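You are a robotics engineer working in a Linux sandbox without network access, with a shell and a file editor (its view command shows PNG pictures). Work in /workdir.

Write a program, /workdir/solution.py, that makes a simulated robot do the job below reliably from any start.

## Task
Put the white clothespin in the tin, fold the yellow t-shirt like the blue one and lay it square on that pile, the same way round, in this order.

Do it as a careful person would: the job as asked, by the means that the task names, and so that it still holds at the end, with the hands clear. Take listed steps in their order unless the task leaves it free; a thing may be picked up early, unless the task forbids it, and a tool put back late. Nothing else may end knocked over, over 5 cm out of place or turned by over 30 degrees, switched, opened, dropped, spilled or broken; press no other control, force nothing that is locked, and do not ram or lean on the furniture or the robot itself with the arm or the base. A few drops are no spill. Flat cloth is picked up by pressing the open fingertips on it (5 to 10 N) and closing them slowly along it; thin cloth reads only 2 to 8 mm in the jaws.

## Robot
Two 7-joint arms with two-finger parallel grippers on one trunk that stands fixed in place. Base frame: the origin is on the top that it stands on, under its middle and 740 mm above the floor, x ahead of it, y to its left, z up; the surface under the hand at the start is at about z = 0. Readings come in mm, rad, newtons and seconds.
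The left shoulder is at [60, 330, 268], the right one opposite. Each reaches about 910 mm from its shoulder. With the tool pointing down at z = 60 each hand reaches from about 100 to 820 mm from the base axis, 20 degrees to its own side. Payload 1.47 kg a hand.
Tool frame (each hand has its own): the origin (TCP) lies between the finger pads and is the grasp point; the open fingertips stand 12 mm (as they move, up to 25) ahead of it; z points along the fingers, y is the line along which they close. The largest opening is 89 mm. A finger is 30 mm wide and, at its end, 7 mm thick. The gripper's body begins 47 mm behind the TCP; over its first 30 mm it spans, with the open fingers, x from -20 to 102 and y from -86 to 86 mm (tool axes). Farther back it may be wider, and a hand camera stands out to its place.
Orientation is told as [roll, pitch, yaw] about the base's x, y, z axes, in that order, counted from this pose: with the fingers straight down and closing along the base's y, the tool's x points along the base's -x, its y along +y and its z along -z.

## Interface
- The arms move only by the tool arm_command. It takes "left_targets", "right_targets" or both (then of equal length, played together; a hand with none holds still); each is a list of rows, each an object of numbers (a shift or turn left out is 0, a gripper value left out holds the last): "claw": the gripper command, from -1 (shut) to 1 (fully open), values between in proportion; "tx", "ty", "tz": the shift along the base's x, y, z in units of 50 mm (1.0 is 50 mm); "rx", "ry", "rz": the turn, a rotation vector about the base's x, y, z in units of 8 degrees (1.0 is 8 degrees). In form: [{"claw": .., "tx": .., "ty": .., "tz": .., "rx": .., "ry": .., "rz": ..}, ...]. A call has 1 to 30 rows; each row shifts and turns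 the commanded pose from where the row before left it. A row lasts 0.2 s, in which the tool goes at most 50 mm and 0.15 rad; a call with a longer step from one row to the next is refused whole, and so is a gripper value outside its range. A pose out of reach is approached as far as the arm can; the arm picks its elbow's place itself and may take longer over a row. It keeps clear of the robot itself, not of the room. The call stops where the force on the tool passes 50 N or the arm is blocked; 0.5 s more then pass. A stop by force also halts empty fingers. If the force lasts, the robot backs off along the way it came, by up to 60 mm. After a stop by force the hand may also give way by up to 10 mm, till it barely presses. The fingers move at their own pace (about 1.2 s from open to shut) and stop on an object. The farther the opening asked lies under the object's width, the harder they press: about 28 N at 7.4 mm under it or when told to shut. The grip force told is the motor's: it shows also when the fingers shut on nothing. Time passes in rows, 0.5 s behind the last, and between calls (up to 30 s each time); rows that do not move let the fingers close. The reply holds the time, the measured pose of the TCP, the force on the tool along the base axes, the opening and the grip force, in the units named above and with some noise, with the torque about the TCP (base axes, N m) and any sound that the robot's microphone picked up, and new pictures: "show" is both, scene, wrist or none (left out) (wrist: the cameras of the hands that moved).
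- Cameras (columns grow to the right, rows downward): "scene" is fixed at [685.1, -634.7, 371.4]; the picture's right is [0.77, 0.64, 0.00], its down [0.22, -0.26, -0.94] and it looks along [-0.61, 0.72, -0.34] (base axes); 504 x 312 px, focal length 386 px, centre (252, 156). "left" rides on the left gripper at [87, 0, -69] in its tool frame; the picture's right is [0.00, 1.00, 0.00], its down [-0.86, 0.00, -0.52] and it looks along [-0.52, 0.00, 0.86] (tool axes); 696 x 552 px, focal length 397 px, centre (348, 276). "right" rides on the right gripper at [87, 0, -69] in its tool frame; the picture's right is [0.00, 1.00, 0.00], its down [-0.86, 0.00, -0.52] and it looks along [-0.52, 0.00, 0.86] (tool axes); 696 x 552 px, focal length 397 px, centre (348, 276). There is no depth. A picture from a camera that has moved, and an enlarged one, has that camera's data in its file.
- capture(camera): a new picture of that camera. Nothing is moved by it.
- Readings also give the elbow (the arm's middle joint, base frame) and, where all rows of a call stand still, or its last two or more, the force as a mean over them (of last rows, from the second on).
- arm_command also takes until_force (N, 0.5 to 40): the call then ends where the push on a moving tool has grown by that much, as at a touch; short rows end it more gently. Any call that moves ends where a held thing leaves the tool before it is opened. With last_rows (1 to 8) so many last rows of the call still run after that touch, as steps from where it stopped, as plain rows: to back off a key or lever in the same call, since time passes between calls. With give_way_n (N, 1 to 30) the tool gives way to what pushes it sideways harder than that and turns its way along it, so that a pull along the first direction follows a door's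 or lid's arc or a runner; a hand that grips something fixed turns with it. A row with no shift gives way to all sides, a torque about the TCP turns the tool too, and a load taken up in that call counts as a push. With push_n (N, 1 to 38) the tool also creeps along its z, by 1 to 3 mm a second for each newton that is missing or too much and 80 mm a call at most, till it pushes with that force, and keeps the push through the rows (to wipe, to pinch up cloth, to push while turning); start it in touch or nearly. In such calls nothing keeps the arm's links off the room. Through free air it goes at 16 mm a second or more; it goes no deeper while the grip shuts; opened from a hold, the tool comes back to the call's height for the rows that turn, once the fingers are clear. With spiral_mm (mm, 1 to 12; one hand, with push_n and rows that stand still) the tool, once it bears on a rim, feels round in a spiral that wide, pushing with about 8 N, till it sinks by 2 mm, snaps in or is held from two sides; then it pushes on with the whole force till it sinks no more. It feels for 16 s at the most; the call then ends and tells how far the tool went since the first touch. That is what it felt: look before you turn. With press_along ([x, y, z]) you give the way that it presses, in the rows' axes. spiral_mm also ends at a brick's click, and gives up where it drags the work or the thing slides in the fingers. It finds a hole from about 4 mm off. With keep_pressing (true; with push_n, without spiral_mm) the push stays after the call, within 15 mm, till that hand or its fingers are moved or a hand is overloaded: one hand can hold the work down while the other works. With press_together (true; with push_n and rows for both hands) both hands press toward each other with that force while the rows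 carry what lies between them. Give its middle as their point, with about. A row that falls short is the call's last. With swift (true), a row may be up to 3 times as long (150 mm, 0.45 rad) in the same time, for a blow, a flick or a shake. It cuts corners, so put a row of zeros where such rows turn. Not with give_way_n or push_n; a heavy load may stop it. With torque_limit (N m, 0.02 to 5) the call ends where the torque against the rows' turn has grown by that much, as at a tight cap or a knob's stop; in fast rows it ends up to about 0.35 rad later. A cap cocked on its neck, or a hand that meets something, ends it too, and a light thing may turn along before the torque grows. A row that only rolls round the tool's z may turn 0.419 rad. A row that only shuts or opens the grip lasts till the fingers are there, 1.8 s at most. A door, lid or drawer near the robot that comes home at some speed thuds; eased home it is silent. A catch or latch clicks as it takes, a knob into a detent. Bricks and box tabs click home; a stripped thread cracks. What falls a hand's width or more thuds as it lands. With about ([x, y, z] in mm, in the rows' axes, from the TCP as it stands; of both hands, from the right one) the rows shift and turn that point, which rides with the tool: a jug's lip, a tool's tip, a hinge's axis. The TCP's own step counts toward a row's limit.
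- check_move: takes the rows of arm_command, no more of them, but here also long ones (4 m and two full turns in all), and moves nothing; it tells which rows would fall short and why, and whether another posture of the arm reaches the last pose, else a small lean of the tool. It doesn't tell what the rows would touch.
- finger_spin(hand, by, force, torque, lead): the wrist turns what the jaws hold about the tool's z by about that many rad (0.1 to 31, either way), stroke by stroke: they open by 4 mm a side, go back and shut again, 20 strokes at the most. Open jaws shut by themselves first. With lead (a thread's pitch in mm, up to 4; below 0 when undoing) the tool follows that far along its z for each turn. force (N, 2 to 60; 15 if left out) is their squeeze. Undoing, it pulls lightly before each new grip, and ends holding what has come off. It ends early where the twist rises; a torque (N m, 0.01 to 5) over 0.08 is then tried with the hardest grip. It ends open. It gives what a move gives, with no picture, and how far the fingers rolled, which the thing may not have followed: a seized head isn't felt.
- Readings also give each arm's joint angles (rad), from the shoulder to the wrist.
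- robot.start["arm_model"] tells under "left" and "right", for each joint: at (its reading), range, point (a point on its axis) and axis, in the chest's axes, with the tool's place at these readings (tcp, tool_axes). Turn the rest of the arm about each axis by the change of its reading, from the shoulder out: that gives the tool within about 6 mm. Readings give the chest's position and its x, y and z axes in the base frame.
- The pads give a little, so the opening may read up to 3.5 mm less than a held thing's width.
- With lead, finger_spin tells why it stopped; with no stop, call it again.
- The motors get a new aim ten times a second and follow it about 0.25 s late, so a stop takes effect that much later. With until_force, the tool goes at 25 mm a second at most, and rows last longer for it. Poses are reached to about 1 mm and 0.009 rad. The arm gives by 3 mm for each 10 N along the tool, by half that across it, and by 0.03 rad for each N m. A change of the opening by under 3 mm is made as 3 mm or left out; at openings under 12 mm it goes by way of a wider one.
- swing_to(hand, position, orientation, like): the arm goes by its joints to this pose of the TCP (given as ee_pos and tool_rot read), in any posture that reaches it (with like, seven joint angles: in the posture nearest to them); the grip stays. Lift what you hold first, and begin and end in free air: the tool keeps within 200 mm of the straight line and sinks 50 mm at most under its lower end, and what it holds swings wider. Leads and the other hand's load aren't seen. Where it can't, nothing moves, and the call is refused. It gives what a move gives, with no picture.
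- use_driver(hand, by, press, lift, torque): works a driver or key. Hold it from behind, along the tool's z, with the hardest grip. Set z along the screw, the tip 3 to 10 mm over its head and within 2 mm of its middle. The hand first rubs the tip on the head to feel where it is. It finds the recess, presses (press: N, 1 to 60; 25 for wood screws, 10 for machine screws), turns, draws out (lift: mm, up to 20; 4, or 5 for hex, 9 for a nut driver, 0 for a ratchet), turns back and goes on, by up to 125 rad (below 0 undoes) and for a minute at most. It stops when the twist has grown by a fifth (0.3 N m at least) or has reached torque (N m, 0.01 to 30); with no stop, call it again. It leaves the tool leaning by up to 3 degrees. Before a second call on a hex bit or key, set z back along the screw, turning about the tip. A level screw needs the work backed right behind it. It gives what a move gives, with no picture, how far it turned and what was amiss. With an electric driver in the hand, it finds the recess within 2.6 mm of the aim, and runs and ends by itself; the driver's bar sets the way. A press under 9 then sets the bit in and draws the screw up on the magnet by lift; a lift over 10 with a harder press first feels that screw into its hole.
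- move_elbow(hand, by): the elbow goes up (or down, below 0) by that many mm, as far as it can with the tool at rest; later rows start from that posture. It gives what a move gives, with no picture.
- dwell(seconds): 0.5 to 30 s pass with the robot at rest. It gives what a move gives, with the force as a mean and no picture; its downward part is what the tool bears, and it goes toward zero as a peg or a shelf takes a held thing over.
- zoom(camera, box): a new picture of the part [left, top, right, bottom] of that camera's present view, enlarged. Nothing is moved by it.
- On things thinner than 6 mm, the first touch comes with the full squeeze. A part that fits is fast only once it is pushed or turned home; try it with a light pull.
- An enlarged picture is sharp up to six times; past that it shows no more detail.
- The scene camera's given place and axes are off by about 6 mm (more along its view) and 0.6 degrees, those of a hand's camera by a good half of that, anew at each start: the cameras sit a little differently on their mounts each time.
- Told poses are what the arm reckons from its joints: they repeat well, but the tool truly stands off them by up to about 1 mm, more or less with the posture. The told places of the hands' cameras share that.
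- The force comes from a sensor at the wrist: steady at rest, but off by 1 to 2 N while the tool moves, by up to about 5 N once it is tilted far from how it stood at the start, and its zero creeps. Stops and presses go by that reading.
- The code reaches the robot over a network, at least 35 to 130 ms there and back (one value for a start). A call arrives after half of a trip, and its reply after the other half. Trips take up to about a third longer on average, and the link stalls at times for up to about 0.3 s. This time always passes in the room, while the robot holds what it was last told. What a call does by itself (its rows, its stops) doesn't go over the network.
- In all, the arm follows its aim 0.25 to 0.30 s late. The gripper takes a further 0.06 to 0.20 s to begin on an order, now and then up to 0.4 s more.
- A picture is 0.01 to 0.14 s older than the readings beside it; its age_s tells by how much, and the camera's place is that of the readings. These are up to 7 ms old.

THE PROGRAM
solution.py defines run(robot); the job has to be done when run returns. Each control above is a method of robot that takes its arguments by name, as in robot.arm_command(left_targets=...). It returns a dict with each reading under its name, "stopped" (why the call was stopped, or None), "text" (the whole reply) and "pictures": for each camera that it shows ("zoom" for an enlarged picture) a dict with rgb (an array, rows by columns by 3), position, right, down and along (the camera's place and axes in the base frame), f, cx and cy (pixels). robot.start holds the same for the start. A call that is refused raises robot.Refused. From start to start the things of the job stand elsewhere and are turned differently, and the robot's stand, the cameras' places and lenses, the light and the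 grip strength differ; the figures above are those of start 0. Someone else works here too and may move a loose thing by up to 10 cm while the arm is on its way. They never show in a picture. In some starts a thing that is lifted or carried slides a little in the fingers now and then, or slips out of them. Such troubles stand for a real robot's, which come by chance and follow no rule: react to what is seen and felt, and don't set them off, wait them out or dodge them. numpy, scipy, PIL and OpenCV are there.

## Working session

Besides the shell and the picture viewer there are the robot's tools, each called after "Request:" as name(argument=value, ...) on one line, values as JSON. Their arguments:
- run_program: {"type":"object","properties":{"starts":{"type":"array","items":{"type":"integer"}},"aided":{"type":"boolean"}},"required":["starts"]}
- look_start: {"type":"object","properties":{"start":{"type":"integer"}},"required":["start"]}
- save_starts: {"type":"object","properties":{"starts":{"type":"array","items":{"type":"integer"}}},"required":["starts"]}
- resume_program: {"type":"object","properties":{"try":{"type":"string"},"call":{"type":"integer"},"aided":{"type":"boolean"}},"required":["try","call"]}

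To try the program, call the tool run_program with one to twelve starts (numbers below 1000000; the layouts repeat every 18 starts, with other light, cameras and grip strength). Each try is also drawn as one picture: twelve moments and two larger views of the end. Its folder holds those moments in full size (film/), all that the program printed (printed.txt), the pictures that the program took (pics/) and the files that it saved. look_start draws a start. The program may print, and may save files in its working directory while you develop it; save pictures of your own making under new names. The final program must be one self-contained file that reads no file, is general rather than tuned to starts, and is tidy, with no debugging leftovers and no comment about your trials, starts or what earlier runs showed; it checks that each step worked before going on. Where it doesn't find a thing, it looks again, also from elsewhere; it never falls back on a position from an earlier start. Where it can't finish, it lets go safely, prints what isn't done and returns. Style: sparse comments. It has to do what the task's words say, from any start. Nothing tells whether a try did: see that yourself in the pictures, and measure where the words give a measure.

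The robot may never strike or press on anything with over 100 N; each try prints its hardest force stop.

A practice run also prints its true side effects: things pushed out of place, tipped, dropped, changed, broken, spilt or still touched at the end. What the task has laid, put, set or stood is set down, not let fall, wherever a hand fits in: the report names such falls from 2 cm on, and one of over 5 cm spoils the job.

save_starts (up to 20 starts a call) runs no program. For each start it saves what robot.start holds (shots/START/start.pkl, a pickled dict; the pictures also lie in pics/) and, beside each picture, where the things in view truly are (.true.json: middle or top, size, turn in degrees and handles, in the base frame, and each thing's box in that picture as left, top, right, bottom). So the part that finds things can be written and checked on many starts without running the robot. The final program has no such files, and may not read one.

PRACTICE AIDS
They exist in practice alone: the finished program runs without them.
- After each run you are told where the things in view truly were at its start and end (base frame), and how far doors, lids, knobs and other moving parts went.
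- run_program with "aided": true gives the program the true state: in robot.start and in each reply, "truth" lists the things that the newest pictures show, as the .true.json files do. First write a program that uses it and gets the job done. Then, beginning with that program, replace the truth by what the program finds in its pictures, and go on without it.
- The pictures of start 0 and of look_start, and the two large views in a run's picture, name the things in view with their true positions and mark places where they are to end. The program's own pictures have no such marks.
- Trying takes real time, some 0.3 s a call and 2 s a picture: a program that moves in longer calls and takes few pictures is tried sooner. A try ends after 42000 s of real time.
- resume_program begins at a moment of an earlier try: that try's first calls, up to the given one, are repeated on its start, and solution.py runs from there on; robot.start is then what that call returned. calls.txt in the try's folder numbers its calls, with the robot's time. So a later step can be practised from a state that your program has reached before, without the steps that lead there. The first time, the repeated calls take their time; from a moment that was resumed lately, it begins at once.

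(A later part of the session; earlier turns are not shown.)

View /workdir/runs/002_start2/pics/000_left.png

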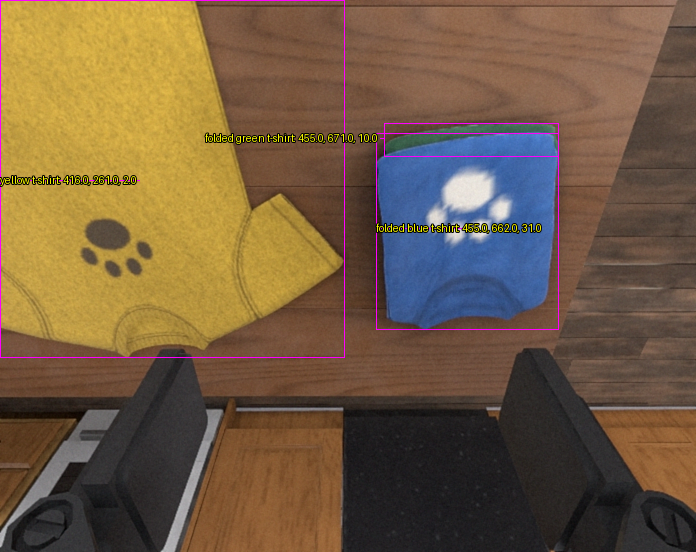

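View /workdir/out/m3.png

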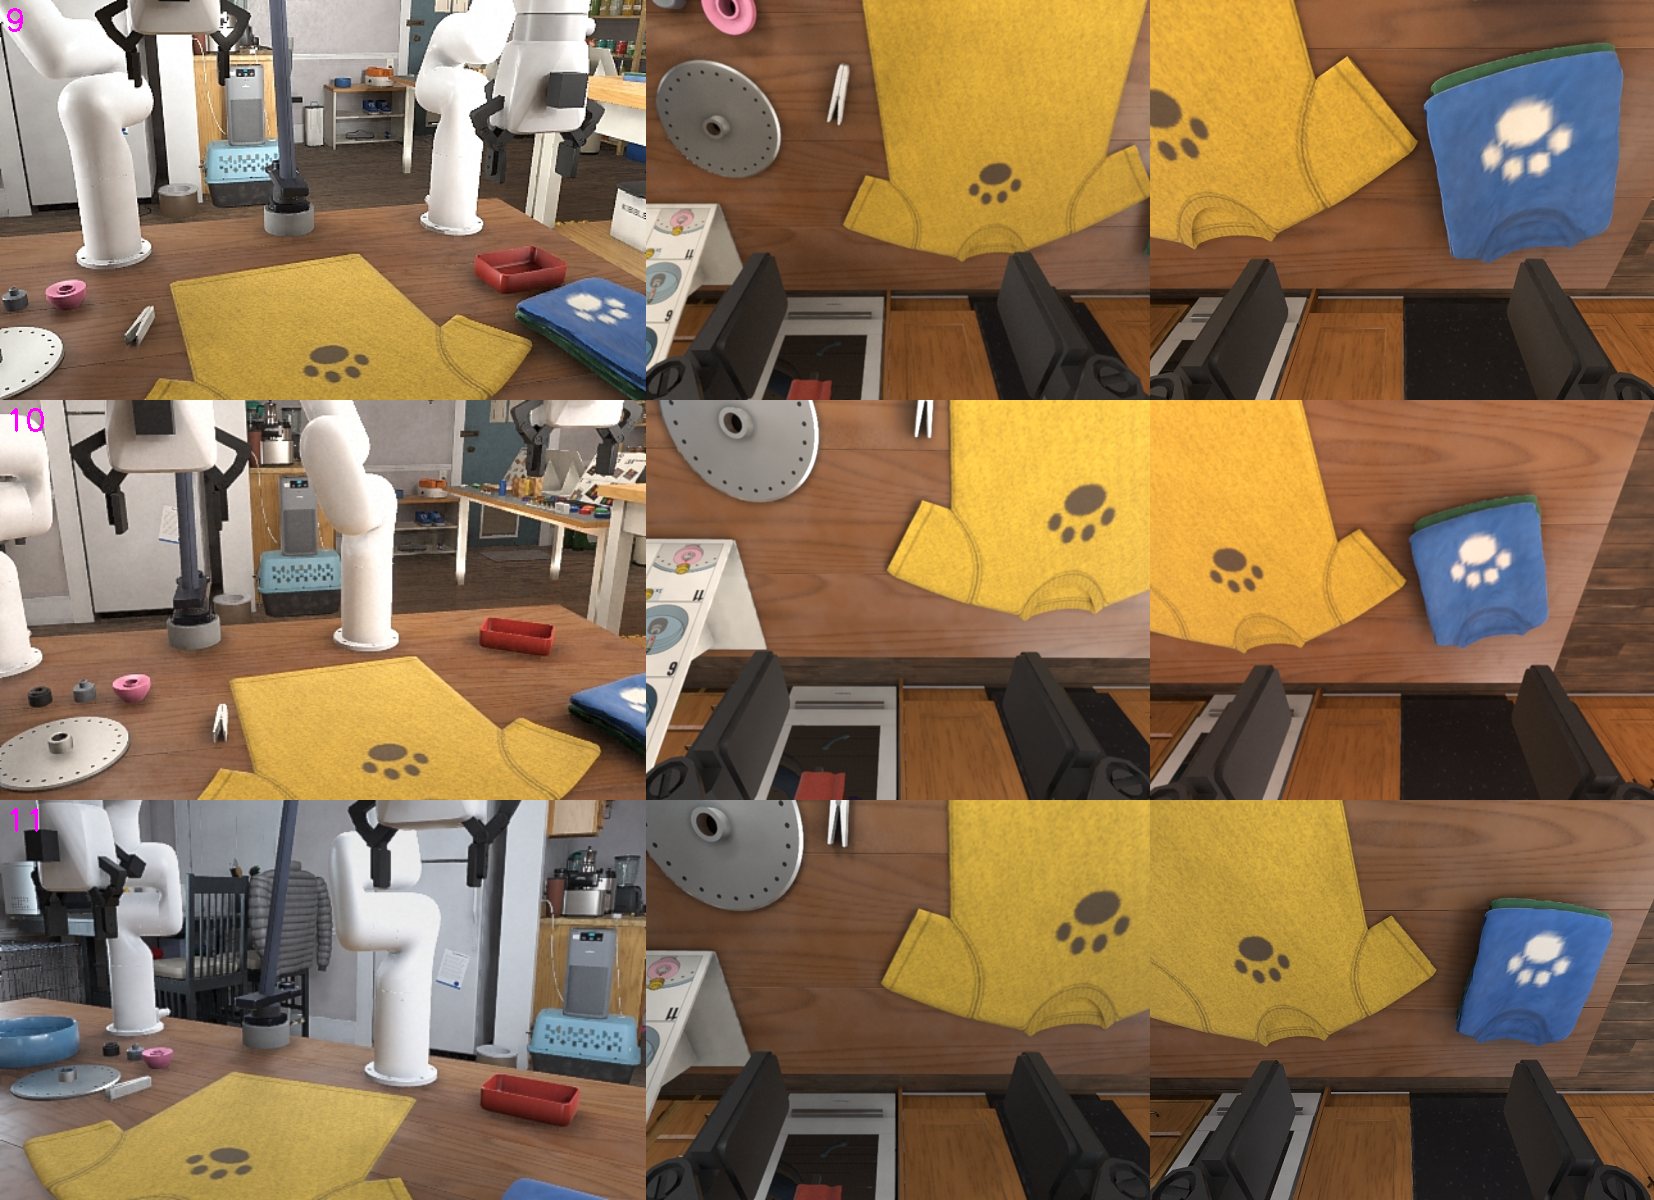

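```bash
cd /workdir; cat > dev/lib.py <<'E'
import math
import numpy as np
import cv2
from scipy.spatial.transform import Rotation as Rot

DOWN = np.diag([-1.0, 1.0, -1.0])
HANDS = ("left", "right")
OPENING = 89.0


def unit(v):
    v = np.asarray(v, float)
    return v / max(np.linalg.norm(v), 1e-9)


def rotvec(v):
    return Rot.from_rotvec(np.asarray(v, float)).as_matrix()


def tool(yaw=0.0, pitch=0.0, roll=0.0):
    return Rot.from_euler("xyz", [roll, pitch, yaw]).as_matrix() @ DOWN


def claw(width):
    return float(np.clip(2 * width / OPENING - 1, -1, 1))


def at(xy, z):
    return np.array([xy[0], xy[1], z], float)


class Bot:
    def __init__(self, robot):
        self.robot = robot
        self.state = robot.start

    def note(self, reply):
        if "left_ee_pos" in reply:
            self.state = reply
        return reply

    def pos(self, hand):
        return np.array(self.state[hand + "_ee_pos"], float)

    def rot(self, hand):
        return Rot.from_euler("xyz", self.state[hand + "_tool_rot"]).as_matrix() @ DOWN

    def width(self, hand):
        return float(self.state[hand + "_grip_width"])

    def force(self, hand):
        return np.array(self.state[hand + "_contact_force"], float)

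    def joints(self, hand):
        return np.array(self.state[hand + "_joint angles"], float)

    def rows(self, hand, poses):
        p, R = self.pos(hand), self.rot(hand)
        out = []
        for q, S, *w in poses:
            d = (q - p) / 50
            r = Rot.from_matrix(S @ R.T).as_rotvec() / math.radians(8)
            row = dict(zip(("tx", "ty", "tz", "rx", "ry", "rz"), map(float, (*d, *r))))
            if w and w[0] is not None:
                row["claw"] = claw(w[0])
            out.append(row)
            p, R = q, S
        return out

    def play(self, paths, **options):
        rows = {h: self.rows(h, p) for h, p in paths.items()}
        count = len(next(iter(rows.values())))
        for i in range(0, count, 30):
            reply = self.note(self.robot.arm_command(
                **{h + "_targets": r[i:i + 30] for h, r in rows.items()}, **options))
            if reply["stopped"]:
                break
        return reply

    def trace(self, ways, step=45.0, turn=0.14):
        last = {h: (self.pos(h), self.rot(h)) for h in ways}
        paths = {h: [] for h in ways}
        for k in range(len(next(iter(ways.values())))):
            n, spin = 1, {}
            for h, way in ways.items():
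                p, R = last[h]
                S = R if way[k][1] is None else way[k][1]
                spin[h] = Rot.from_matrix(S @ R.T).as_rotvec()
                n = max(n, math.ceil(np.linalg.norm(way[k][0] - p) / step), math.ceil(np.linalg.norm(spin[h]) / turn))
            for h, way in ways.items():
                p, R = last[h]
                w = way[k][2] if len(way[k]) > 2 else None
                for i in range(1, n + 1):
                    paths[h].append((p + (way[k][0] - p) * i / n, rotvec(spin[h] * i / n) @ R, w))
                last[h] = paths[h][-1][:2]
        return paths

    def go(self, ways, step=45.0, **options):
        return self.play(self.trace(ways, step), **options)

    def grip(self, widths, **options):
        return self.note(self.robot.arm_command(
            **{h + "_targets": [{"claw": claw(w)}] for h, w in widths.items()}, **options))

    def look(self, camera):
        return self.note(self.robot.capture(camera=camera))["pictures"][camera]

    def brief(self, tag=""):
        s = self.state
        print(tag, "t=%.1f" % s["t"], s["stopped"], *["%s p=%s f=%s w=%.1f g=%.1f" % (h[0], np.round(self.pos(h), 1), self.force(h), self.width(h), s[h + "_grip_force"]) for h in HANDS])
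E
cat > dev/e1.py <<'E'
def run(robot):
    import os, time
    print(os.getcwd(), os.path.exists('/workdir/dev'))
    b = Bot(robot)
    print([t for t in robot.start.get('truth', []) if 'yellow' in t['name']])
    r = b.go({'left': [(np.array([480., 150, 250]), tool(math.radians(-75)))], 'right': [(np.array([215., -160, 40]), tool(0), 40)]})
    print(r['text']); print(r.keys())
    r = b.go({'right': [(np.array([215., -160, 5]), tool(0))]}, step=5, until_force=3)
    print(r['text']); b.brief('touch')
    r = b.note(robot.arm_command(right_targets=[{}]*5, push_n=7))
    print(r['text']); b.brief('push')
    r = b.note(robot.arm_command(right_targets=[{'claw': claw(w)} for w in np.linspace(36, 0, 10)]+[{}]*3, push_n=7))
    print(r['text']); b.brief('shut')
    b.look('right')
    p = b.pos('right')
    r = b.go({'right': [(p+[0,0,60], None)]}, step=15); b.brief('up')
    b.look('right'); b.look('scene')
    r = b.go({'right': [(p+[30,30,160], None)]}, step=15); b.brief('up')
    b.look('right'); b.look('scene'); b.look('left')
    print([t for t in b.state.get('truth', []) if 'yellow' in t['name']])
E
cat dev/lib.py dev/e1.py > solution.py
```

```text
(no output)
```

Request:
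run_program(starts=[9], aided=true)

```text
start 9: the program ran to its end; ended at 15 s after 12 calls; force stops 0; side effects: wj tee is still touched; picture: runs/003_start9/film.png
truly, at the start (base frame, mm): white clothespin middle [333.0, -267.0, 8.0], turned -17.0 degrees; yellow t-shirt middle [416.0, -39.0, 2.0], its own corners (two of the hem, then the upper outer ends) [[166.0, 98.0, 2.0], [206.0, -233.0, 2.0], [561.0, -276.0, 3.0], [499.0, 225.0, 3.0]], the middle of its top edge [617.0, -15.0, 2.0], 100% lying open; folded blue t-shirt middle [522.0, 342.0, 31.0], turned -75.0 degrees; folded green t-shirt middle [520.0, 352.0, 10.0], turned -78.0 degrees; red tin middle [316.0, 323.0, 18.0], turned -84.0 degrees; spout cup middle [235.0, -378.0, 14.0], turned -90.0 degrees; drinking disc middle [375.0, -443.0, 11.0], turned -90.0 degrees; pump cover middle [220.0, -452.0, 15.0], turned -90.0 degrees
truly, at the end (base frame, mm): white clothespin middle [333.0, -267.0, 8.0], turned -17.0 degrees; yellow t-shirt middle [398.0, -49.0, 30.0], its own corners (two of the hem, then the upper outer ends) [[152.0, 7.0, 2.0], [230.0, -124.0, 120.0], [505.0, -272.0, 2.0], [462.0, 206.0, 3.0]], the middle of its top edge [594.0, -26.0, 2.0], 83% lying open; folded blue t-shirt middle [522.0, 342.0, 31.0], turned -75.0 degrees; spout cup middle [235.0, -378.0, 14.0], turned -90.0 degrees; folded green t-shirt middle [520.0, 352.0, 10.0], turned -78.0 degrees; red tin middle [316.0, 323.0, 18.0], turned -84.0 degrees; pump cover middle [220.0, -452.0, 15.0], turned -90.0 degrees; drinking disc middle [375.0, -443.0, 11.0], turned -90.0 degrees
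8.2]
left_tool_rot: [-0.005, 0.0, -1.272]
left_contact_force: [-0.1, 0.1, 0.0]
left_mean force: [-0.13, 0.04, 0.02]
left_wrist_torque: [-0.02, -0.03, 0.01]
left_grip_width: 88.7
left_grip_force: 0.1
left_joint angles: [2.677, -1.806, -0.749, 1.906, -1.541, 2.417, -3.058]
left_elbow: [339.0, 428.9, 237.0]
right_ee_pos: [215.4, -159.2, 26.9]
right_tool_rot: [0.0, 0.002, 0.002]
right_contact_force: [-1.6, -0.5, 7.5]
right_mean force: [-0.34, -0.99, 6.26]
right_wrist_torque: [0.01, 0.04, 0.0]
right_grip_width: 39.6
right_grip_force: 0.2
right_joint angles: [1.114, -0.344, -0.401, 3.077, -0.34, 0.403, -2.096]
right_elbow: [55.0, -387.0, 559.8]
right joints allow a turn about the tool's z of: [4.887, -1.571]
chest position: [0.1, 0.1, 268.0]
chest axes: [[1.0, 0.0, 0.0], [0.0, 1.0, 0.0], [0.0, 0.0, 1.0]]
push t=5.8 None l p=[479.1 151.9 248.2] f=[-0.1  0.1  0. ] w=88.7 g=0.1 r p=[ 215.4 -159.2   26.9] f=[-1.6 -0.5  7.5] w=39.6 g=0.2
t: 11.2
left_ee_pos: [479.1, 151.9, 248.2]
left_tool_rot: [-0.005, 0.0, -1.272]
left_contact_force: [-0.1, 0.1, 0.0]
left_mean force: [-0.15, 0.05, -0.01]
left_wrist_torque: [-0.02, -0.03, 0.0]
left_grip_width: 88.7
left_grip_force: 0.0
left_joint angles: [2.677, -1.806, -0.749, 1.906, -1.541, 2.417, -3.058]
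left_elbow: [339.0, 428.9, 237.0]
right_ee_pos: [215.7, -158.2, 27.6]
right_tool_rot: [0.004, -0.007, 0.001]
right_contact_force: [0.8, 0.6, 6.0]
right_mean force: [0.41, -0.2, 7.02]
right_wrist_torque: [0.0, 0.04, -0.01]
right_grip_width: 4.1
right_grip_force: 28.0
right_joint angles: [1.107, -0.349, -0.393, 3.082, -0.351, 0.398, -2.086]
right_elbow: [53.9, -388.0, 560.0]
right joints allow a turn about the tool's z of: [4.887, -1.571]
chest position: [0.1, 0.1, 268.0]
chest axes: [[1.0, 0.0, 0.0], [0.0, 1.0, 0.0], [0.0, 0.0, 1.0]]
shut t=11.2 None l p=[479.1 151.9 248.2] f=[-0.1  0.1  0. ] w=88.7 g=0.0 r p=[ 215.7 -158.2   27.6] f=[0.8 0.6 6. ] w=4.1 g=28.0
up t=12.8 None l p=[479.1 151.8 248.2] f=[-0.1  0.  -0.2] w=88.7 g=0.0 r p=[ 214.  -159.4   85.6] f=[ 0.5 -0.1  0.2] w=4.1 g=27.9
up t=15.1 None l p=[479.1 151.9 248.2] f=[-0.2 -0.1  0. ] w=88.7 g=0.0 r p=[ 246.6 -127.6  188.6] f=[0.3 0.2 0.1] w=4.1 g=28.0
[{'name': 'yellow t-shirt', 'centre': [398.0, -49.0, 30.0], 'corners': [[495.0, -278.0, 3.0], [618.0, -78.0, 2.0], [450.0, 211.0, 3.0], [152.0, 7.0, 2.0]], 'top_z': 175.0, 'own_corners': [[152.0, 7.0, 2.0], [230.0, -124.0, 120.0], [505.0, -272.0, 2.0], [462.0, 206.0, 3.0]], 'lies_open': 0.83, 'neck': [594.0, -26.0, 2.0]}]
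```

```bash
cd /workdir; ls -R runs/003_start9 | head -50; cat runs/003_start9/calls.txt | cut -c1-200; head -c 3500 runs/003_start9/printed.txt
```

```text
runs/003_start9:
calls.txt
film
film.png
pics
printed.txt
solution.py

runs/003_start9/film:
00_0s.png
01_0s.png
02_6s.png
03_6s.png
04_11s.png
05_11s.png
06_13s.png
07_13s.png
08_15s.png
09_15s.png
10_15s.png
11_15s.png

runs/003_start9/pics:
000_left.json
000_left.png
000_right.json
000_right.png
000_scene.json
000_scene.png
007_right.json
007_right.png
009_right.json
009_right.png
010_scene.json
010_scene.png
012_right.json
012_right.png
013_scene.json
013_scene.png
014_left.json
014_left.png
1 2.7 s arm_command
2 4.2 s arm_command
3 5.8 s arm_command
4 11.2 s arm_command
5 11.3 s capture
6 12.8 s arm_command
7 12.8 s capture
8 12.9 s capture
9 15.1 s arm_command
10 15.2 s capture
11 15.3 s capture
12 15.4 s capture
/workdir/runs/003_start9 True
[{'name': 'yellow t-shirt', 'centre': [416.0, -39.0, 2.0], 'corners': [[206.0, -233.0, 2.0], [561.0, -276.0, 3.0], [499.0, 225.0, 3.0], [166.0, 98.0, 2.0]], 'top_z': 8.0, 'own_corners': [[166.0, 98.0, 2.0], [206.0, -233.0, 2.0], [561.0, -276.0, 3.0], [499.0, 225.0, 3.0]], 'lies_open': 1.0, 'neck': [617.0, -15.0, 2.0]}]
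t: 2.7
left_ee_pos: [478.8, 150.3, 247.1]
left_tool_rot: [-0.011, -0.007, -1.274]
left_contact_force: [-0.3, -0.7, 0.2]
left_wrist_torque: [0.07, -0.04, 0.0]
left_grip_width: 88.7
left_grip_force: 0.0
left_joint angles: [2.681, -1.813, -0.745, 1.908, -1.543, 2.416, -3.06]
left_elbow: [339.0, 428.9, 235.0]
right_ee_pos: [214.0, -160.0, 39.7]
right_tool_rot: [-0.003, 0.001, 0.002]
right_contact_force: [0.6, -0.2, 0.5]
right_wrist_torque: [0.02, 0.1, -0.01]
right_grip_width: 39.6
right_grip_force: 0.1
right_joint angles: [1.105, -0.431, -0.387, 3.077, -0.342, 0.494, -2.089]
right_elbow: [43.0, -408.9, 555.0]
left joints allow a turn about the tool's z of: [0.0, -6.109]
right joints allow a turn about the tool's z of: [4.887, -1.571]
chest position: [0.1, 0.1, 268.0]
chest axes: [[1.0, 0.0, 0.0], [0.0, 1.0, 0.0], [0.0, 0.0, 1.0]]
dict_keys(['stopped', 'text', 't', 'left_ee_pos', 'left_tool_rot', 'left_contact_force', 'left_wrist_torque', 'left_grip_width', 'left_grip_force', 'left_joint angles', 'left_elbow', 'right_ee_pos', 'right_tool_rot', 'right_contact_force', 'right_wrist_torque', 'right_grip_width', 'right_grip_force', 'right_joint angles', 'right_elbow', "left joints allow a turn about the tool's z of", "right joints allow a turn about the tool's z of", 'chest position', 'chest axes', 'truth', 'pictures'])
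t: 4.2
left_ee_pos: [479.2, 151.9, 248.2]
left_tool_rot: [-0.005, 0.0, -1.271]
left_contact_force: [-0.1, 0.0, 0.0]
left_wrist_torque: [0.0, -0.03, -0.01]
left_grip_width: 88.7
left_grip_force: 0.1
left_joint angles: [2.677, -1.806, -0.749, 1.906, -1.541, 2.417, -3.058]
left_elbow: [339.0, 428.9, 237.0]
right_ee_pos: [215.4, -159.5, 27.3]
right_tool_rot: [-0.002, 0.001, 0.002]
right_contact_force: [-0.2, -0.1, 2.8]
right_wrist_torque: [0.03, 0.03, -0.01]
right_grip_width: 39.6
right_grip_force: 0.1
right_joint angles: [1.112, -0.346, -0.401, 3.077, -0.34, 0.407, -2.094]
right_elbow: [55.0, -388.0, 560.0]
right joints allow a turn about the tool's z of: [4.887, -1.571]
chest position: [0.1, 0.1, 268.0]
chest axes: [[1.0, 0.0, 0.0], [0.0, 1.0, 0.0], [0.0, 0.0, 1.0]]
stopped in row 5 (right hand): the force on the tool changed by as much as was asked; the commanded pose now lies on the row's line, as far along as the tool got
touch t=4.2 stopped in row 5 (right hand): the force on the tool changed by as much as was asked; the commanded pose now lies on the row's line, as far along as the tool got l p=[479.2 151.9 248.2] f=[-0.1  0.   0. ] w=88.7 g=0.1 r p=[ 215.4 -159.5   27.3] f=[-0.2 -0.1  2.8] w=39.6 g=0.1
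t: 5.8
left_ee_pos: [479.1, 151.9, 248.2]
left_tool_rot: [-0.005, 0.0, -1.272]
left_contact_force: [-0.1, 0.1, 0.0]
left_mean force: [-0.13, 0.04, 0.02]
left_wrist_torque: [-0.02, -0.03, 0.01]
left_grip_width: 88.7
left_grip_force: 0.1
left_joint angles: [2.677, -1.806, -0.749, 1.906, -1.541, 2.417, -3.058]
left_elbow: [339.0, 428.9, 237.0]
right_ee_pos: [215.4, -159.2, 26.9]
right_tool_rot: [0.0, 0.002, 0.002]
right_contact_force: [-1.6, -0.5, 7.5]
right_mean force: [-0.34, -0.99, 6.26]
right_wrist_torque: [0.01, 0.04, 0.0]
right_grip_width: 39.6
right_grip_force: 0.2
right_joint ang
```

View /workdir/runs/003_start9/film.png

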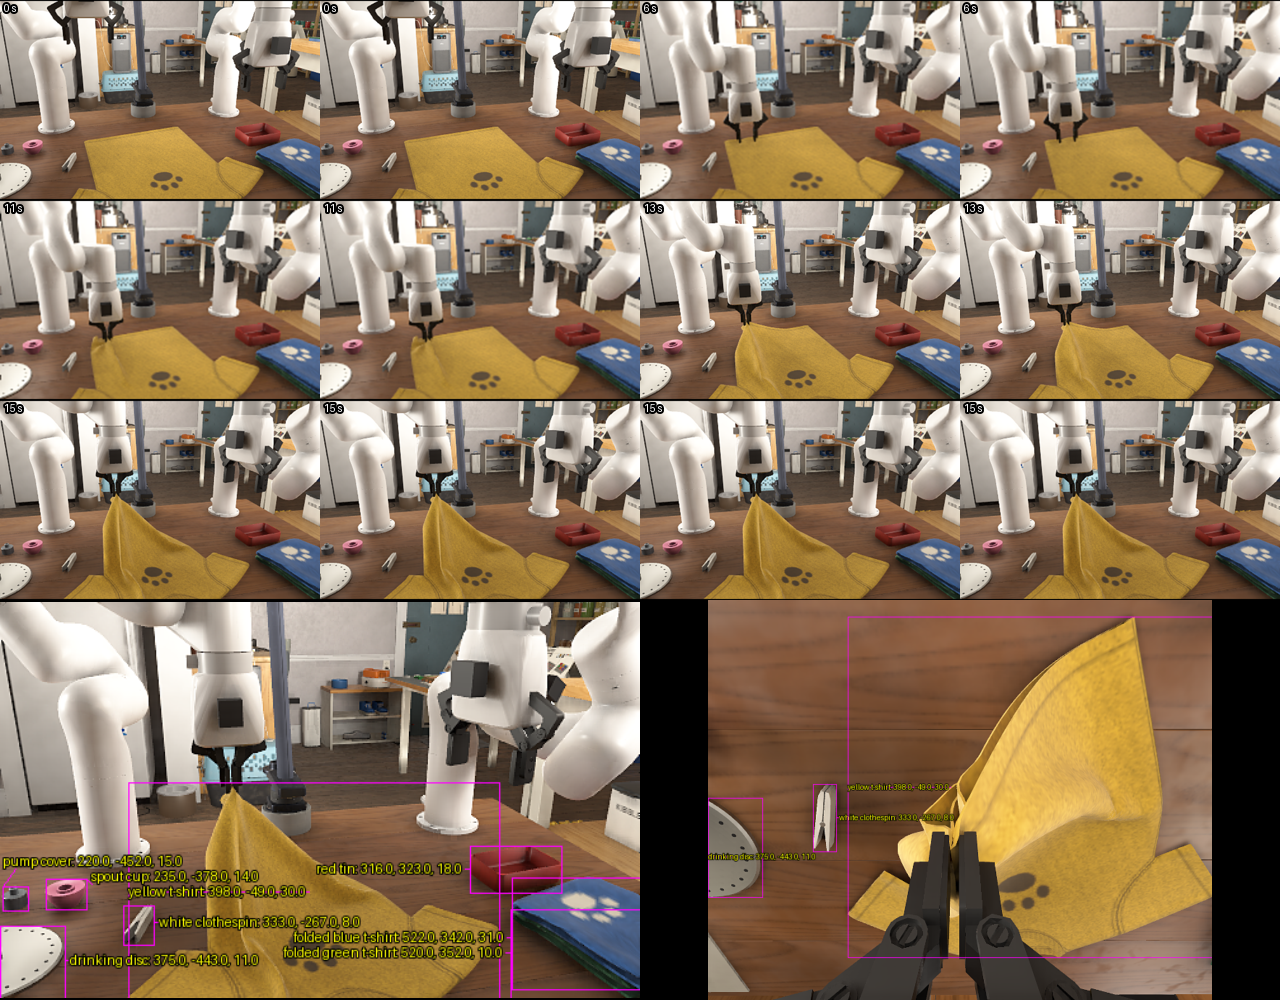

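```bash
cd /workdir; which gcc g++ cc clang; python3 -c "import numba" ; pip list 2>/dev/null | head -40; ls -l --time-style=full-iso runs/003_start9/pics/*.png runs/003_start9/*.* | awk '{print $7,$9}'; cat > dev/cat.py <<'E'
import sys,cv2,numpy as np
out,cols,h=sys.argv[1],int(sys.argv[2]),int(sys.argv[3])
ims=[]
for f in sys.argv[4:]:
    a=cv2.imread(f); a=cv2.resize(a,(int(a.shape[1]*h/a.shape[0]),h),interpolation=cv2.INTER_AREA)
    p=f.split('/'); cv2.putText(a,(p[1][:16] if len(p)>2 else '')+' '+p[-1][:-4],(3,14),0,.45,(255,255,255),1); ims.append(a)
w=max(a.shape[1] for a in ims)
ims=[np.pad(a,((0,0),(0,w-a.shape[1]),(0,0))) for a in ims]
while len(ims)%cols: ims.append(np.zeros_like(ims[0]))
cv2.imwrite(out,np.vstack([np.hstack(ims[i:i+cols]) for i in range(0,len(ims),cols)]))
E
python3 dev/cat.py out/a.png 3 400 runs/003_start9/pics/{007_right,009_right,014_left}.png
```

```text
00:00:00.000000000 runs/003_start9/calls.txt
00:00:00.000000000 runs/003_start9/film.png
00:00:00.000000000 runs/003_start9/pics/000_left.png
00:00:00.000000000 runs/003_start9/pics/000_right.png
00:00:00.000000000 runs/003_start9/pics/000_scene.png
00:00:00.000000000 runs/003_start9/pics/007_right.png
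00:00:00.000000000 runs/003_start9/pics/009_right.png
00:00:00.000000000 runs/003_start9/pics/010_scene.png
00:00:00.000000000 runs/003_start9/pics/012_right.png
00:00:00.000000000 runs/003_start9/pics/013_scene.png
00:00:00.000000000 runs/003_start9/pics/014_left.png
03:01:37.267727203 runs/003_start9/printed.txt
02:57:03.453080902 runs/003_start9/solution.pywhich: no gcc in (/usr/local/sbin:/usr/local/bin:/usr/sbin:/usr/bin:/sbin:/bin)
which: no g++ in (/usr/local/sbin:/usr/local/bin:/usr/sbin:/usr/bin:/sbin:/bin)
which: no cc in (/usr/local/sbin:/usr/local/bin:/usr/sbin:/usr/bin:/sbin:/bin)
which: no clang in (/usr/local/sbin:/usr/local/bin:/usr/sbin:/usr/bin:/sbin:/bin)
Traceback (most recent call last):
  File "<string>", line 1, in <module>
    import numba
ModuleNotFoundError: No module named 'numba'
```

View /workdir/out/a.png

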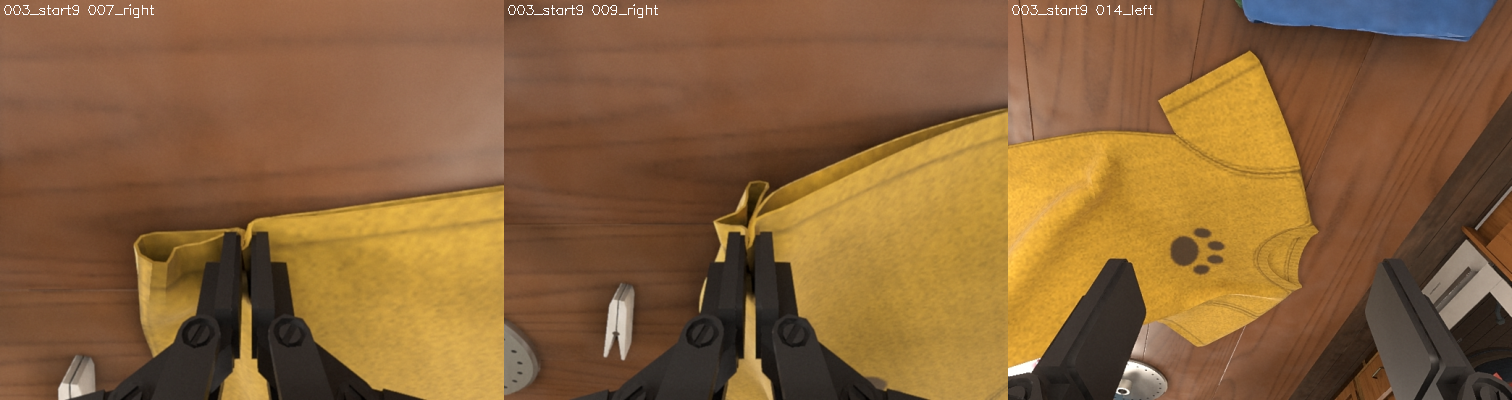

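```bash
cd /workdir; python3 - <<'E'
s=open('dev/lib.py').read()
s=s.replace('''def tool(yaw=0.0, pitch=0.0, roll=0.0):
    return Rot.from_euler("xyz", [roll, pitch, yaw]).as_matrix() @ DOWN
''','''def tool(heading=0.0):
    return rotvec([0, 0, heading + math.pi]) @ DOWN
''')
s=s.replace('''        if "left_ee_pos" in reply:
            self.state = reply
''','''        if "left_ee_pos" in reply:
            self.state = reply
''')
s=s.replace('''        print(tag, "t=%.1f" % s["t"], s["stopped"],''','''        print(tag, "t=%.1f" % s["t"], "wall=%.0f" % (time.time() - T0), (s["stopped"] or "")[:70],''')
s=s.replace('import math\n','import math, time, os\nT0 = time.time()\n')
s+='''
    def jbrief(self):
        print("   q", self.joints("left"), self.joints("right"), "elb", self.state["left_elbow"], self.state["right_elbow"])
'''
open('dev/lib.py','w').write(s)
E
cat > dev/e2.py <<'E'
def tcp(tip, R):
    return tip - 25 * R[:, 2]

def pinch(b, spots, R, w0, steps=4, force=7):
    b.go({h: [(at(p, 75), R[h], w0), (at(p, 34), R[h], w0)] for h, p in spots.items()}); b.brief('over'); b.jbrief()
    b.note(b.robot.arm_command(**{h + '_targets': [{}] * 3 for h in spots}, push_n=force)); b.brief('push')
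    b.note(b.robot.arm_command(**{h + '_targets': [{'claw': claw(w)} for w in np.linspace(w0, 0, steps + 1)[1:]] for h in spots}, push_n=force)); b.brief('shut')

def fold_under(b, spots, R, inward, H, top, end, tilt, stretch, zend=8):
    hs = list(spots)
    e = {hs[0]: unit(spots[hs[0]] - spots[hs[1]]), hs[1]: unit(spots[hs[1]] - spots[hs[0]])}
    axis = np.cross(at(inward, 0), [0, 0, 1])
    def pose(h, s, z, th=0, st=stretch):
        S = rotvec(axis * th) @ R[h]
        return (tcp(at(spots[h] + inward * s + e[h] * st / 2, z), S), S)
    b.go({h: [pose(h, 0, 15, 0, 0), pose(h, top * .5, H * .55), pose(h, top, H)] for h in hs}, step=25); b.brief('top'); b.jbrief()
    b.look('scene'); [b.look(h) for h in hs]
    b.go({h: [pose(h, (top + end) / 2, (H + zend) / 2, tilt / 2), pose(h, end, zend, tilt)] for h in hs}, step=20); b.brief('down'); b.jbrief()
    b.look('scene'); [b.look(h) for h in hs]
    b.grip({h: 22 for h in hs}); b.brief('open')
    b.go({h: [pose(h, end - 25, zend + 8, tilt), pose(h, end - 40, zend + 50, tilt)] for h in hs}, step=20); b.brief('off')

def run(robot):
    n = int(os.getcwd().split('start')[-1].split('_')[0])
    P = {9: dict(w0=40, tilt=0., steps=4), 7: dict(w0=28, tilt=.6, steps=3), 3: dict(w0=36, tilt=.6, steps=1)}[n]
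    b = Bot(robot)
    T = [t for t in robot.start['truth'] if 'yellow' in t['name']][0]
    c = np.array(T['own_corners'])[:, :2]
    hem = (c[0] + c[1]) / 2; l = unit(c[0] - c[1]); a = np.array([l[1], -l[0]])
    yaw = math.atan2(a[1], a[0])
    S = lambda u, v: hem + a * u + l * v
    cy = S(220, 0)[1]
    side = -1 if cy > 0 else 1
    shift = min(max(abs(cy), 30), 130)
    R = {h: tool(yaw) for h in HANDS}
    spots = {'right': S(22, side * 92), 'left': S(410, side * 92)}
    ways = {}
    for h in HANDS:
        s = np.sign(b.joints(h)[6]) * (1 if h == 'left' else -1)
        p = b.pos(h); q = at(spots[h], 200)
        ways[h] = [((p + q) / 2, tool(s * math.pi / 2)), (q, R[h])]
    b.go(ways); b.brief('turned'); b.jbrief()
    [b.look(h) for h in HANDS]
    pinch(b, spots, R, P['w0'], P['steps'])
    fold_under(b, spots, R, -side * l, 160, 145 - shift, -shift, P['tilt'], 6)
    hem = hem + side * l * (shift + P['w0'] / 2)
    spots = {'right': S(22, -side * 92), 'left': S(410, -side * 92)}
    b.go({h: [(at(spots[h], 260), R[h], 89)] for h in HANDS}); b.brief('view')
    b.look('scene'); [b.look(h) for h in HANDS]
    print(hem, a, [t for t in b.state.get('truth', []) if 'yellow' in t['name']])
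E
cat dev/lib.py dev/e2.py > solution.py
```

```text
(no output)
```

Request:
run_program(starts=[9,7,3], aided=true)

```text
start 9: the program ran to its end; ended at 29 s after 20 calls; force stops 0; side effects: none; picture: runs/004_start9/film.png
truly, at the start (base frame, mm): white clothespin middle [333.0, -267.0, 8.0], turned -17.0 degrees; yellow t-shirt middle [416.0, -39.0, 2.0], its own corners (two of the hem, then the upper outer ends) [[166.0, 98.0, 2.0], [206.0, -233.0, 2.0], [561.0, -276.0, 3.0], [499.0, 225.0, 3.0]], the middle of its top edge [617.0, -15.0, 2.0], 100% lying open; folded blue t-shirt middle [522.0, 342.0, 31.0], turned -75.0 degrees; folded green t-shirt middle [520.0, 352.0, 10.0], turned -78.0 degrees; red tin middle [316.0, 323.0, 18.0], turned -84.0 degrees; spout cup middle [235.0, -378.0, 14.0], turned -90.0 degrees; drinking disc middle [375.0, -443.0, 11.0], turned -90.0 degrees; pump cover middle [220.0, -452.0, 15.0], turned -90.0 degrees
truly, at the end (base frame, mm): white clothespin middle [333.0, -267.0, 8.0], turned -17.0 degrees; yellow t-shirt middle [414.0, -8.0, 5.0], its own corners (two of the hem, then the upper outer ends) [[181.0, 19.0, 2.0], [202.0, -173.0, 2.0], [557.0, -215.0, 3.0], [515.0, -2.0, 8.0]], the middle of its top edge [608.0, 47.0, 2.0], 79% lying open; spout cup middle [235.0, -378.0, 14.0], turned -90.0 degrees; pump cover middle [220.0, -452.0, 15.0], turned -90.0 degrees
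turned t=5.8 wall=16  l p=[582.7  72.8 200.5] f=[0.1 0.1 0.1] w=88.7 g=0.0 r p=[196.7  27.  200. ] f=[0.4 0.2 0.1] w=88.7 g=0.1
   q [ 1.3    0.735 -1.18   1.548  0.689  1.333  0.162] [ 0.621 -0.307  0.55   2.393  0.188  1.019  0.93 ] elb [163.0, 138.9, 472.0] [7.0, -333.9, 561.0]
over t=8.2 wall=47  l p=[582.2  73.1  35.1] f=[0.  0.2 0.1] w=39.6 g=0.0 r p=[195.9  26.2  34.3] f=[ 0.2 -0.2 -0.2] w=40.0 g=0.1
   q [ 1.201  0.892 -0.925  1.71   0.85   0.983  0.068] [ 0.583  0.134  0.6    2.567 -0.164  0.473  1.206] elb [188.9, 114.0, 427.0] [113.1, -259.9, 552.9]
push t=9.4 wall=103  l p=[582.3  73.   26.5] f=[-0.4  0.2  1.7] w=39.6 g=0.2 r p=[196.   26.5  26.7] f=[-0.3 -1.   4.6] w=40.5 g=0.1
shut t=16.8 wall=409  l p=[583.1  72.   27. ] f=[ 0.1 -1.   6.2] w=3.6 g=27.7 r p=[197.2  28.5  27.5] f=[-0.2  1.2  6.8] w=4.1 g=8.1
top t=20.0 wall=499  l p=[596.4 -27.7 179.7] f=[-1.   0.  -0.3] w=3.6 g=27.6 r p=[205.4 -79.6 180.9] f=[1.1 0.1 0. ] w=4.1 g=7.4
   q [ 1.141  0.873 -0.949  1.206  0.682  1.389  0.377] [ 0.611 -0.627  0.407  2.693  0.269  1.063  0.693] elb [201.0, 126.3, 433.1] [-60.9, -389.0, 534.0]
down t=24.1 wall=590  l p=[580.2 113.6  33.2] f=[-0.6  0.1  0.2] w=3.6 g=27.8 r p=[190.   66.8  32.9] f=[ 0.8 -0.1  1.3] w=4.1 g=7.4
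   q [ 1.178  0.853 -0.934  1.792  0.838  0.949 -0.002] [ 0.602  0.255  0.623  2.438 -0.307  0.511  1.36 ] elb [191.2, 123.1, 436.9] [137.0, -240.0, 541.0]
open t=25.5 wall=621  l p=[580.4 113.5  32.1] f=[-0.2 -0.1  0.1] w=21.6 g=0.1 r p=[188.9  67.1  32.7] f=[0.1 0.3 0.2] w=21.9 g=0.0
off t=27.2 wall=664  l p=[575.5 154.4  83.8] f=[-0.1  0.1 -0.1] w=21.6 g=0.0 r p=[184.5 106.6  83.4] f=[-0.3 -0.2  0. ] w=21.9 g=0.1
view t=29.1 wall=670  l p=[596.4 -49.3 259.9] f=[-0.1 -0.1  0.1] w=88.4 g=0.0 r p=[211.  -95.6 259.2] f=[-0.1  0.3  0.1] w=88.7 g=0.0
[178.66893466  -6.83543434] [0.99277715 0.11997307] [{'name': 'yellow t-shirt', 'centre': [414.0, -8.0, 5.0], 'corners': [[202.0, -173.0, 2.0], [557.0, -215.0, 3.0], [588.0, 131.0, 16.0], [173.0, 82.0, 14.0]], 'top_z': 22.0, 'own_corners': [[181.0, 19.0, 2.0], [202.0, -173.0, 2.0], [557.0, -215.0, 3.0], [515.0, -2.0, 8.0]], 'lies_open': 0.79, 'neck': [608.0, 47.0, 2.0]}]

start 7: the program ran to its end; ended at 23 s after 20 calls; force stops 0; side effects: none; picture: runs/004_start7/film.png
truly, at the start (base frame, mm): white clothespin middle [323.0, -314.0, 8.0], turned 24.0 degrees; yellow t-shirt middle [366.0, -89.0, 2.0], its own corners (two of the hem, then the upper outer ends) [[116.0, 48.0, 2.0], [156.0, -283.0, 2.0], [511.0, -326.0, 3.0], [449.0, 175.0, 3.0]], the middle of its top edge [567.0, -65.0, 2.0], 100% lying open; folded blue t-shirt middle [407.0, 299.0, 31.0], turned -75.0 degrees; folded green t-shirt middle [405.0, 308.0, 10.0], turned -78.0 degrees; drinking disc middle [325.0, -493.0, 11.0], turned -90.0 degrees; spout cup middle [185.0, -428.0, 14.0], turned -90.0 degrees; pump cover middle [170.0, -502.0, 15.0], turned -90.0 degrees; red tin middle [62.0, 167.0, 18.0], turned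 -71.0 degrees
truly, at the end (base frame, mm): white clothespin middle [323.0, -314.0, 8.0], turned 24.0 degrees; tin top [59.0, 184.0, 4.0], turned -71.0 degrees; yellow t-shirt middle [357.0, -17.0, 5.0], its own corners (two of the hem, then the upper outer ends) [[122.0, 22.0, 12.0], [146.0, -181.0, 3.0], [500.0, -223.0, 3.0], [462.0, -15.0, 1.0]], the middle of its top edge [552.0, 37.0, 2.0], 79% lying open; red tin middle [59.0, 184.0, 18.0], turned -71.0 degrees; pink clothespin middle [80.0, 202.0, 12.0], turned -68.0 degrees; spout cup middle [185.0, -428.0, 14.0], turned -90.0 degrees; folded blue t-shirt middle [407.0, 299.0, 31.0], turned -75.0 degrees
turned t=5.7 wall=17  l p=[531.7  22.4 200.4] f=[ 0.2 -0.3 -0.4] w=88.8 g=0.0 r p=[146.3 -22.9 199.1] f=[ 0.2 -0.1 -0.1] w=88.8 g=0.0
   q [ 0.679  0.335 -0.117  1.693  0.04   1.117  0.674] [ 0.716 -0.567  0.527  2.574  0.312  1.094  0.901] elb [177.0, 243.1, 528.0] [-47.0, -388.0, 539.9]
over t=7.2 wall=29  l p=[532.4  22.7  34.1] f=[ 0.3 -0.1  0.2] w=27.5 g=0.1 r p=[146.6 -23.8  34.4] f=[ 0.1 -0.1  0. ] w=27.5 g=0.0
   q [ 0.695  0.576 -0.129  1.843  0.105  0.731  0.63 ] [ 0.572 -0.087  0.756  2.793  0.141  0.415  1.075] elb [220.9, 204.9, 484.9] [51.0, -293.0, 563.1]
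push t=8.4 wall=77  l p=[532.2  22.6  27. ] f=[-1.   0.5  4.3] w=27.5 g=0.1 r p=[147.2 -23.6  27.7] f=[-0.4 -1.   4.6] w=28.0 g=0.5
shut t=11.0 wall=270  l p=[533.2  22.4  27. ] f=[-0.5 -0.4  6.1] w=3.5 g=19.9 r p=[148.  -21.8  27.8] f=[ 1.5 -0.8  7.4] w=4.5 g=20.2
top t=13.4 wall=357  l p=[539.6 -29.5 180.2] f=[-0.8  0.1 -0.8] w=3.5 g=19.9 r p=[149.9 -80.2 182.2] f=[ 1.1  0.4 -0.4] w=4.5 g=19.6
   q [ 0.737  0.483 -0.12   1.531  0.065  1.138  0.723] [ 0.737 -0.771  0.456  2.759  0.347  1.126  0.801] elb [198.9, 212.0, 503.1] [-81.9, -427.0, 511.0]
down t=16.9 wall=433  l p=[523.2 127.5  28.5] f=[-1.7  0.2 -0.6] w=3.2 g=19.5 r p=[131.6  81.2  28. ] f=[ 1.2 -0.2  0.8] w=4.0 g=19.6
   q [ 0.442  0.419 -0.178  2.201  1.232  0.654 -0.658] [ 0.883  0.726  0.681  1.813 -0.501  1.417  1.698] elb [215.1, 267.1, 515.0] [177.0, -135.3, 460.0]
open t=18.3 wall=484  l p=[523.5 127.7  28.8] f=[ 0.6 -0.2  0.7] w=22.0 g=0.1 r p=[130.5  83.2  31.9] f=[-0.2 -1.9  8.5] w=20.5 g=0.1
off t=19.7 wall=512  l p=[518.3 152.8  35.9] f=[-0.4  0.  -1.4] w=22.5 g=0.0 r p=[129.5  92.5  32.8] f=[ 0.4 -1.9  5.1] w=20.8 g=0.1
view t=22.5 wall=527  l p=[541.4 -54.7 260.1] f=[-0.4 -0.1  0.2] w=88.5 g=0.1 r p=[ 156.3 -103.4  257.5] f=[ 0.   0.2 -0.2] w=88.8 g=0.1
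[123.39011962 -13.15323989] [0.99277715 0.11997307] [{'name': 'yellow t-shirt', 'centre': [357.0, -17.0, 5.0], 'corners': [[146.0, -181.0, 3.0], [500.0, -223.0, 3.0], [533.0, 124.0, 10.0], [114.0, 73.0, 15.0]], 'top_z': 21.0, 'own_corners': [[122.0, 22.0, 12.0], [146.0, -181.0, 3.0], [500.0, -223.0, 3.0], [462.0, -15.0, 1.0]], 'lies_open': 0.79, 'neck': [552.0, 37.0, 2.0]}]

start 3: the program ran to its end; ended at 25 s after 20 calls; force stops 0; side effects: none; picture: runs/004_start3/film.png
truly, at the start (base frame, mm): white clothespin middle [106.0, 104.0, 8.0], turned 3.0 degrees; tin top [134.0, 611.0, 4.0], turned -105.0 degrees; yellow t-shirt middle [416.0, 261.0, 2.0], its own corners (two of the hem, then the upper outer ends) [[166.0, 398.0, 2.0], [207.0, 67.0, 2.0], [561.0, 24.0, 3.0], [499.0, 525.0, 3.0]], the middle of its top edge [617.0, 285.0, 2.0], 100% lying open; folded blue t-shirt middle [448.0, 676.0, 31.0], turned -89.0 degrees; folded green t-shirt middle [446.0, 679.0, 10.0], turned -91.0 degrees; drinking disc middle [375.0, -143.0, 11.0], turned -90.0 degrees; red tin middle [134.0, 611.0, 18.0], turned -105.0 degrees; spout cup middle [235.0, -78.0, 14.0], turned -90.0 degrees; pump cover middle [220.0, -152.0, 15.0], turned -90.0 degrees; pump motor middle [225.0, -215.0, 11.0], turned -90.0 degrees
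truly, at the end (base frame, mm): white clothespin middle [106.0, 104.0, 8.0], turned 3.0 degrees; tin top [134.0, 611.0, 4.0], turned -105.0 degrees; yellow t-shirt middle [428.0, 147.0, 5.0], its own corners (two of the hem, then the upper outer ends) [[181.0, 248.0, 12.0], [210.0, 63.0, 2.0], [532.0, 167.0, 8.0], [512.0, 382.0, 3.0]], the middle of its top edge [628.0, 147.0, 2.0], 79% lying open; spout cup middle [235.0, -79.0, 14.0], turned -90.0 degrees; pump cover middle [220.0, -152.0, 15.0], turned -90.0 degrees; drinking disc middle [375.0, -143.0, 11.0], turned -90.0 degrees
turned t=5.2 wall=17  l p=[605.9 190.9 199.7] f=[ 0.1 -0.3  0.3] w=88.8 g=0.0 r p=[219.4 143.6 199. ] f=[ 0.4 -0.3  0.1] w=88.8 g=0.1
   q [-0.429  0.457  0.822  1.679 -0.363  1.168  0.613] [ 0.895  0.138  0.37   1.969 -0.063  1.047  1.175] elb [223.2, 361.9, 515.1] [101.0, -249.2, 551.9]
over t=7.2 wall=37  l p=[604.6 192.1  33.8] f=[ 0.  -0.1 -0.1] w=35.5 g=0.1 r p=[219.9 143.5  34.6] f=[ 0.1 -0.1  0.2] w=36.0 g=0.2
   q [-0.34   0.693  0.665  1.831 -0.569  0.815  0.735] [ 0.932  0.424  0.314  2.122 -0.208  0.625  1.267] elb [276.9, 373.1, 467.0] [146.0, -187.2, 514.8]
push t=8.4 wall=81  l p=[604.7 191.6  26.7] f=[-1.  0.  3.] w=36.0 g=0.4 r p=[220.  143.9  27.2] f=[-0.3 -0.5  3. ] w=36.0 g=0.6
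shut t=14.0 wall=372  l p=[605.9 191.4  26.7] f=[-1.9 -0.2  8.6] w=4.1 g=5.8 r p=[220.7 145.4  27.6] f=[ 0.3 -0.6  6.9] w=5.3 g=6.3
top t=16.1 wall=420  l p=[603.7 207.1 180.5] f=[-0.8 -0.2 -0.4] w=4.1 g=5.0 r p=[213.6 157.1 180.6] f=[ 1.   0.  -0.2] w=4.8 g=5.6
   q [-0.464  0.45   0.812  1.74  -0.36   1.107  0.583] [ 0.911  0.199  0.377  1.951 -0.087  1.012  1.204] elb [219.9, 368.1, 516.0] [109.0, -234.9, 546.2]
down t=19.7 wall=513  l p=[625.3  48.7  29.1] f=[-0.7 -0.3  0.4] w=4.1 g=5.3 r p=[234.6   0.   28.9] f=[0.3 0.3 0.5] w=4.3 g=5.3
   q [ 0.56   1.424  0.407  0.379 -0.813  1.819  0.827] [ 0.763  0.08   0.278  2.684  1.878  0.346 -0.906] elb [300.0, 154.0, 262.8] [103.1, -269.0, 556.2]
open t=21.2 wall=546  l p=[625.6  48.9  29.6] f=[0.3 0.6 1.8] w=21.6 g=0.0 r p=[234.7   0.9  28.7] f=[-0.5  0.9  3.2] w=21.1 g=0.1
off t=22.0 wall=558  l p=[625.4  48.2  29.6] f=[0.2 0.8 1.3] w=21.6 g=0.1 r p=[235.4 -12.7  31.9] f=[-0.4  0.1  0. ] w=21.6 g=0.1
view t=24.5 wall=576  l p=[599.4 227.9 258.8] f=[-0.1 -0.1  0. ] w=88.3 g=0.1 r p=[215.6 180.6 260.9] f=[-0.2 -0.3  0.1] w=88.8 g=0.1
[204.69328731  85.62248539] [0.99241564 0.12292762] [{'name': 'yellow t-shirt', 'centre': [428.0, 147.0, 5.0], 'corners': [[215.0, -2.0, 10.0], [630.0, 49.0, 6.0], [512.0, 382.0, 3.0], [181.0, 248.0, 12.0]], 'top_z': 18.0, 'own_corners': [[181.0, 248.0, 12.0], [210.0, 63.0, 2.0], [532.0, 167.0, 8.0], [512.0, 382.0, 3.0]], 'lies_open': 0.79, 'neck': [628.0, 147.0, 2.0]}]
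```

```bash
cd /workdir; ls runs
```

```text
002_start2
003_start9
004_start3
004_start7
004_start9
```

```bash
cd /workdir; ls runs/004_start9/pics/*.png | tr '\n' ' '; python3 dev/cat.py out/a.png 3 400 $(ls runs/004_start9/pics/*.png | tail -9); python3 dev/cat.py out/b.png 3 400 $(ls runs/004_start3/pics/*.png | tail -9)
```

```text
runs/004_start9/pics/000_left.png runs/004_start9/pics/000_right.png runs/004_start9/pics/000_scene.png runs/004_start9/pics/003_left.png runs/004_start9/pics/004_right.png runs/004_start9/pics/010_scene.png runs/004_start9/pics/011_right.png runs/004_start9/pics/012_left.png runs/004_start9/pics/014_scene.png runs/004_start9/pics/015_right.png runs/004_start9/pics/016_left.png runs/004_start9/pics/021_scene.png runs/004_start9/pics/022_left.png runs/004_start9/pics/023_right.png 
```

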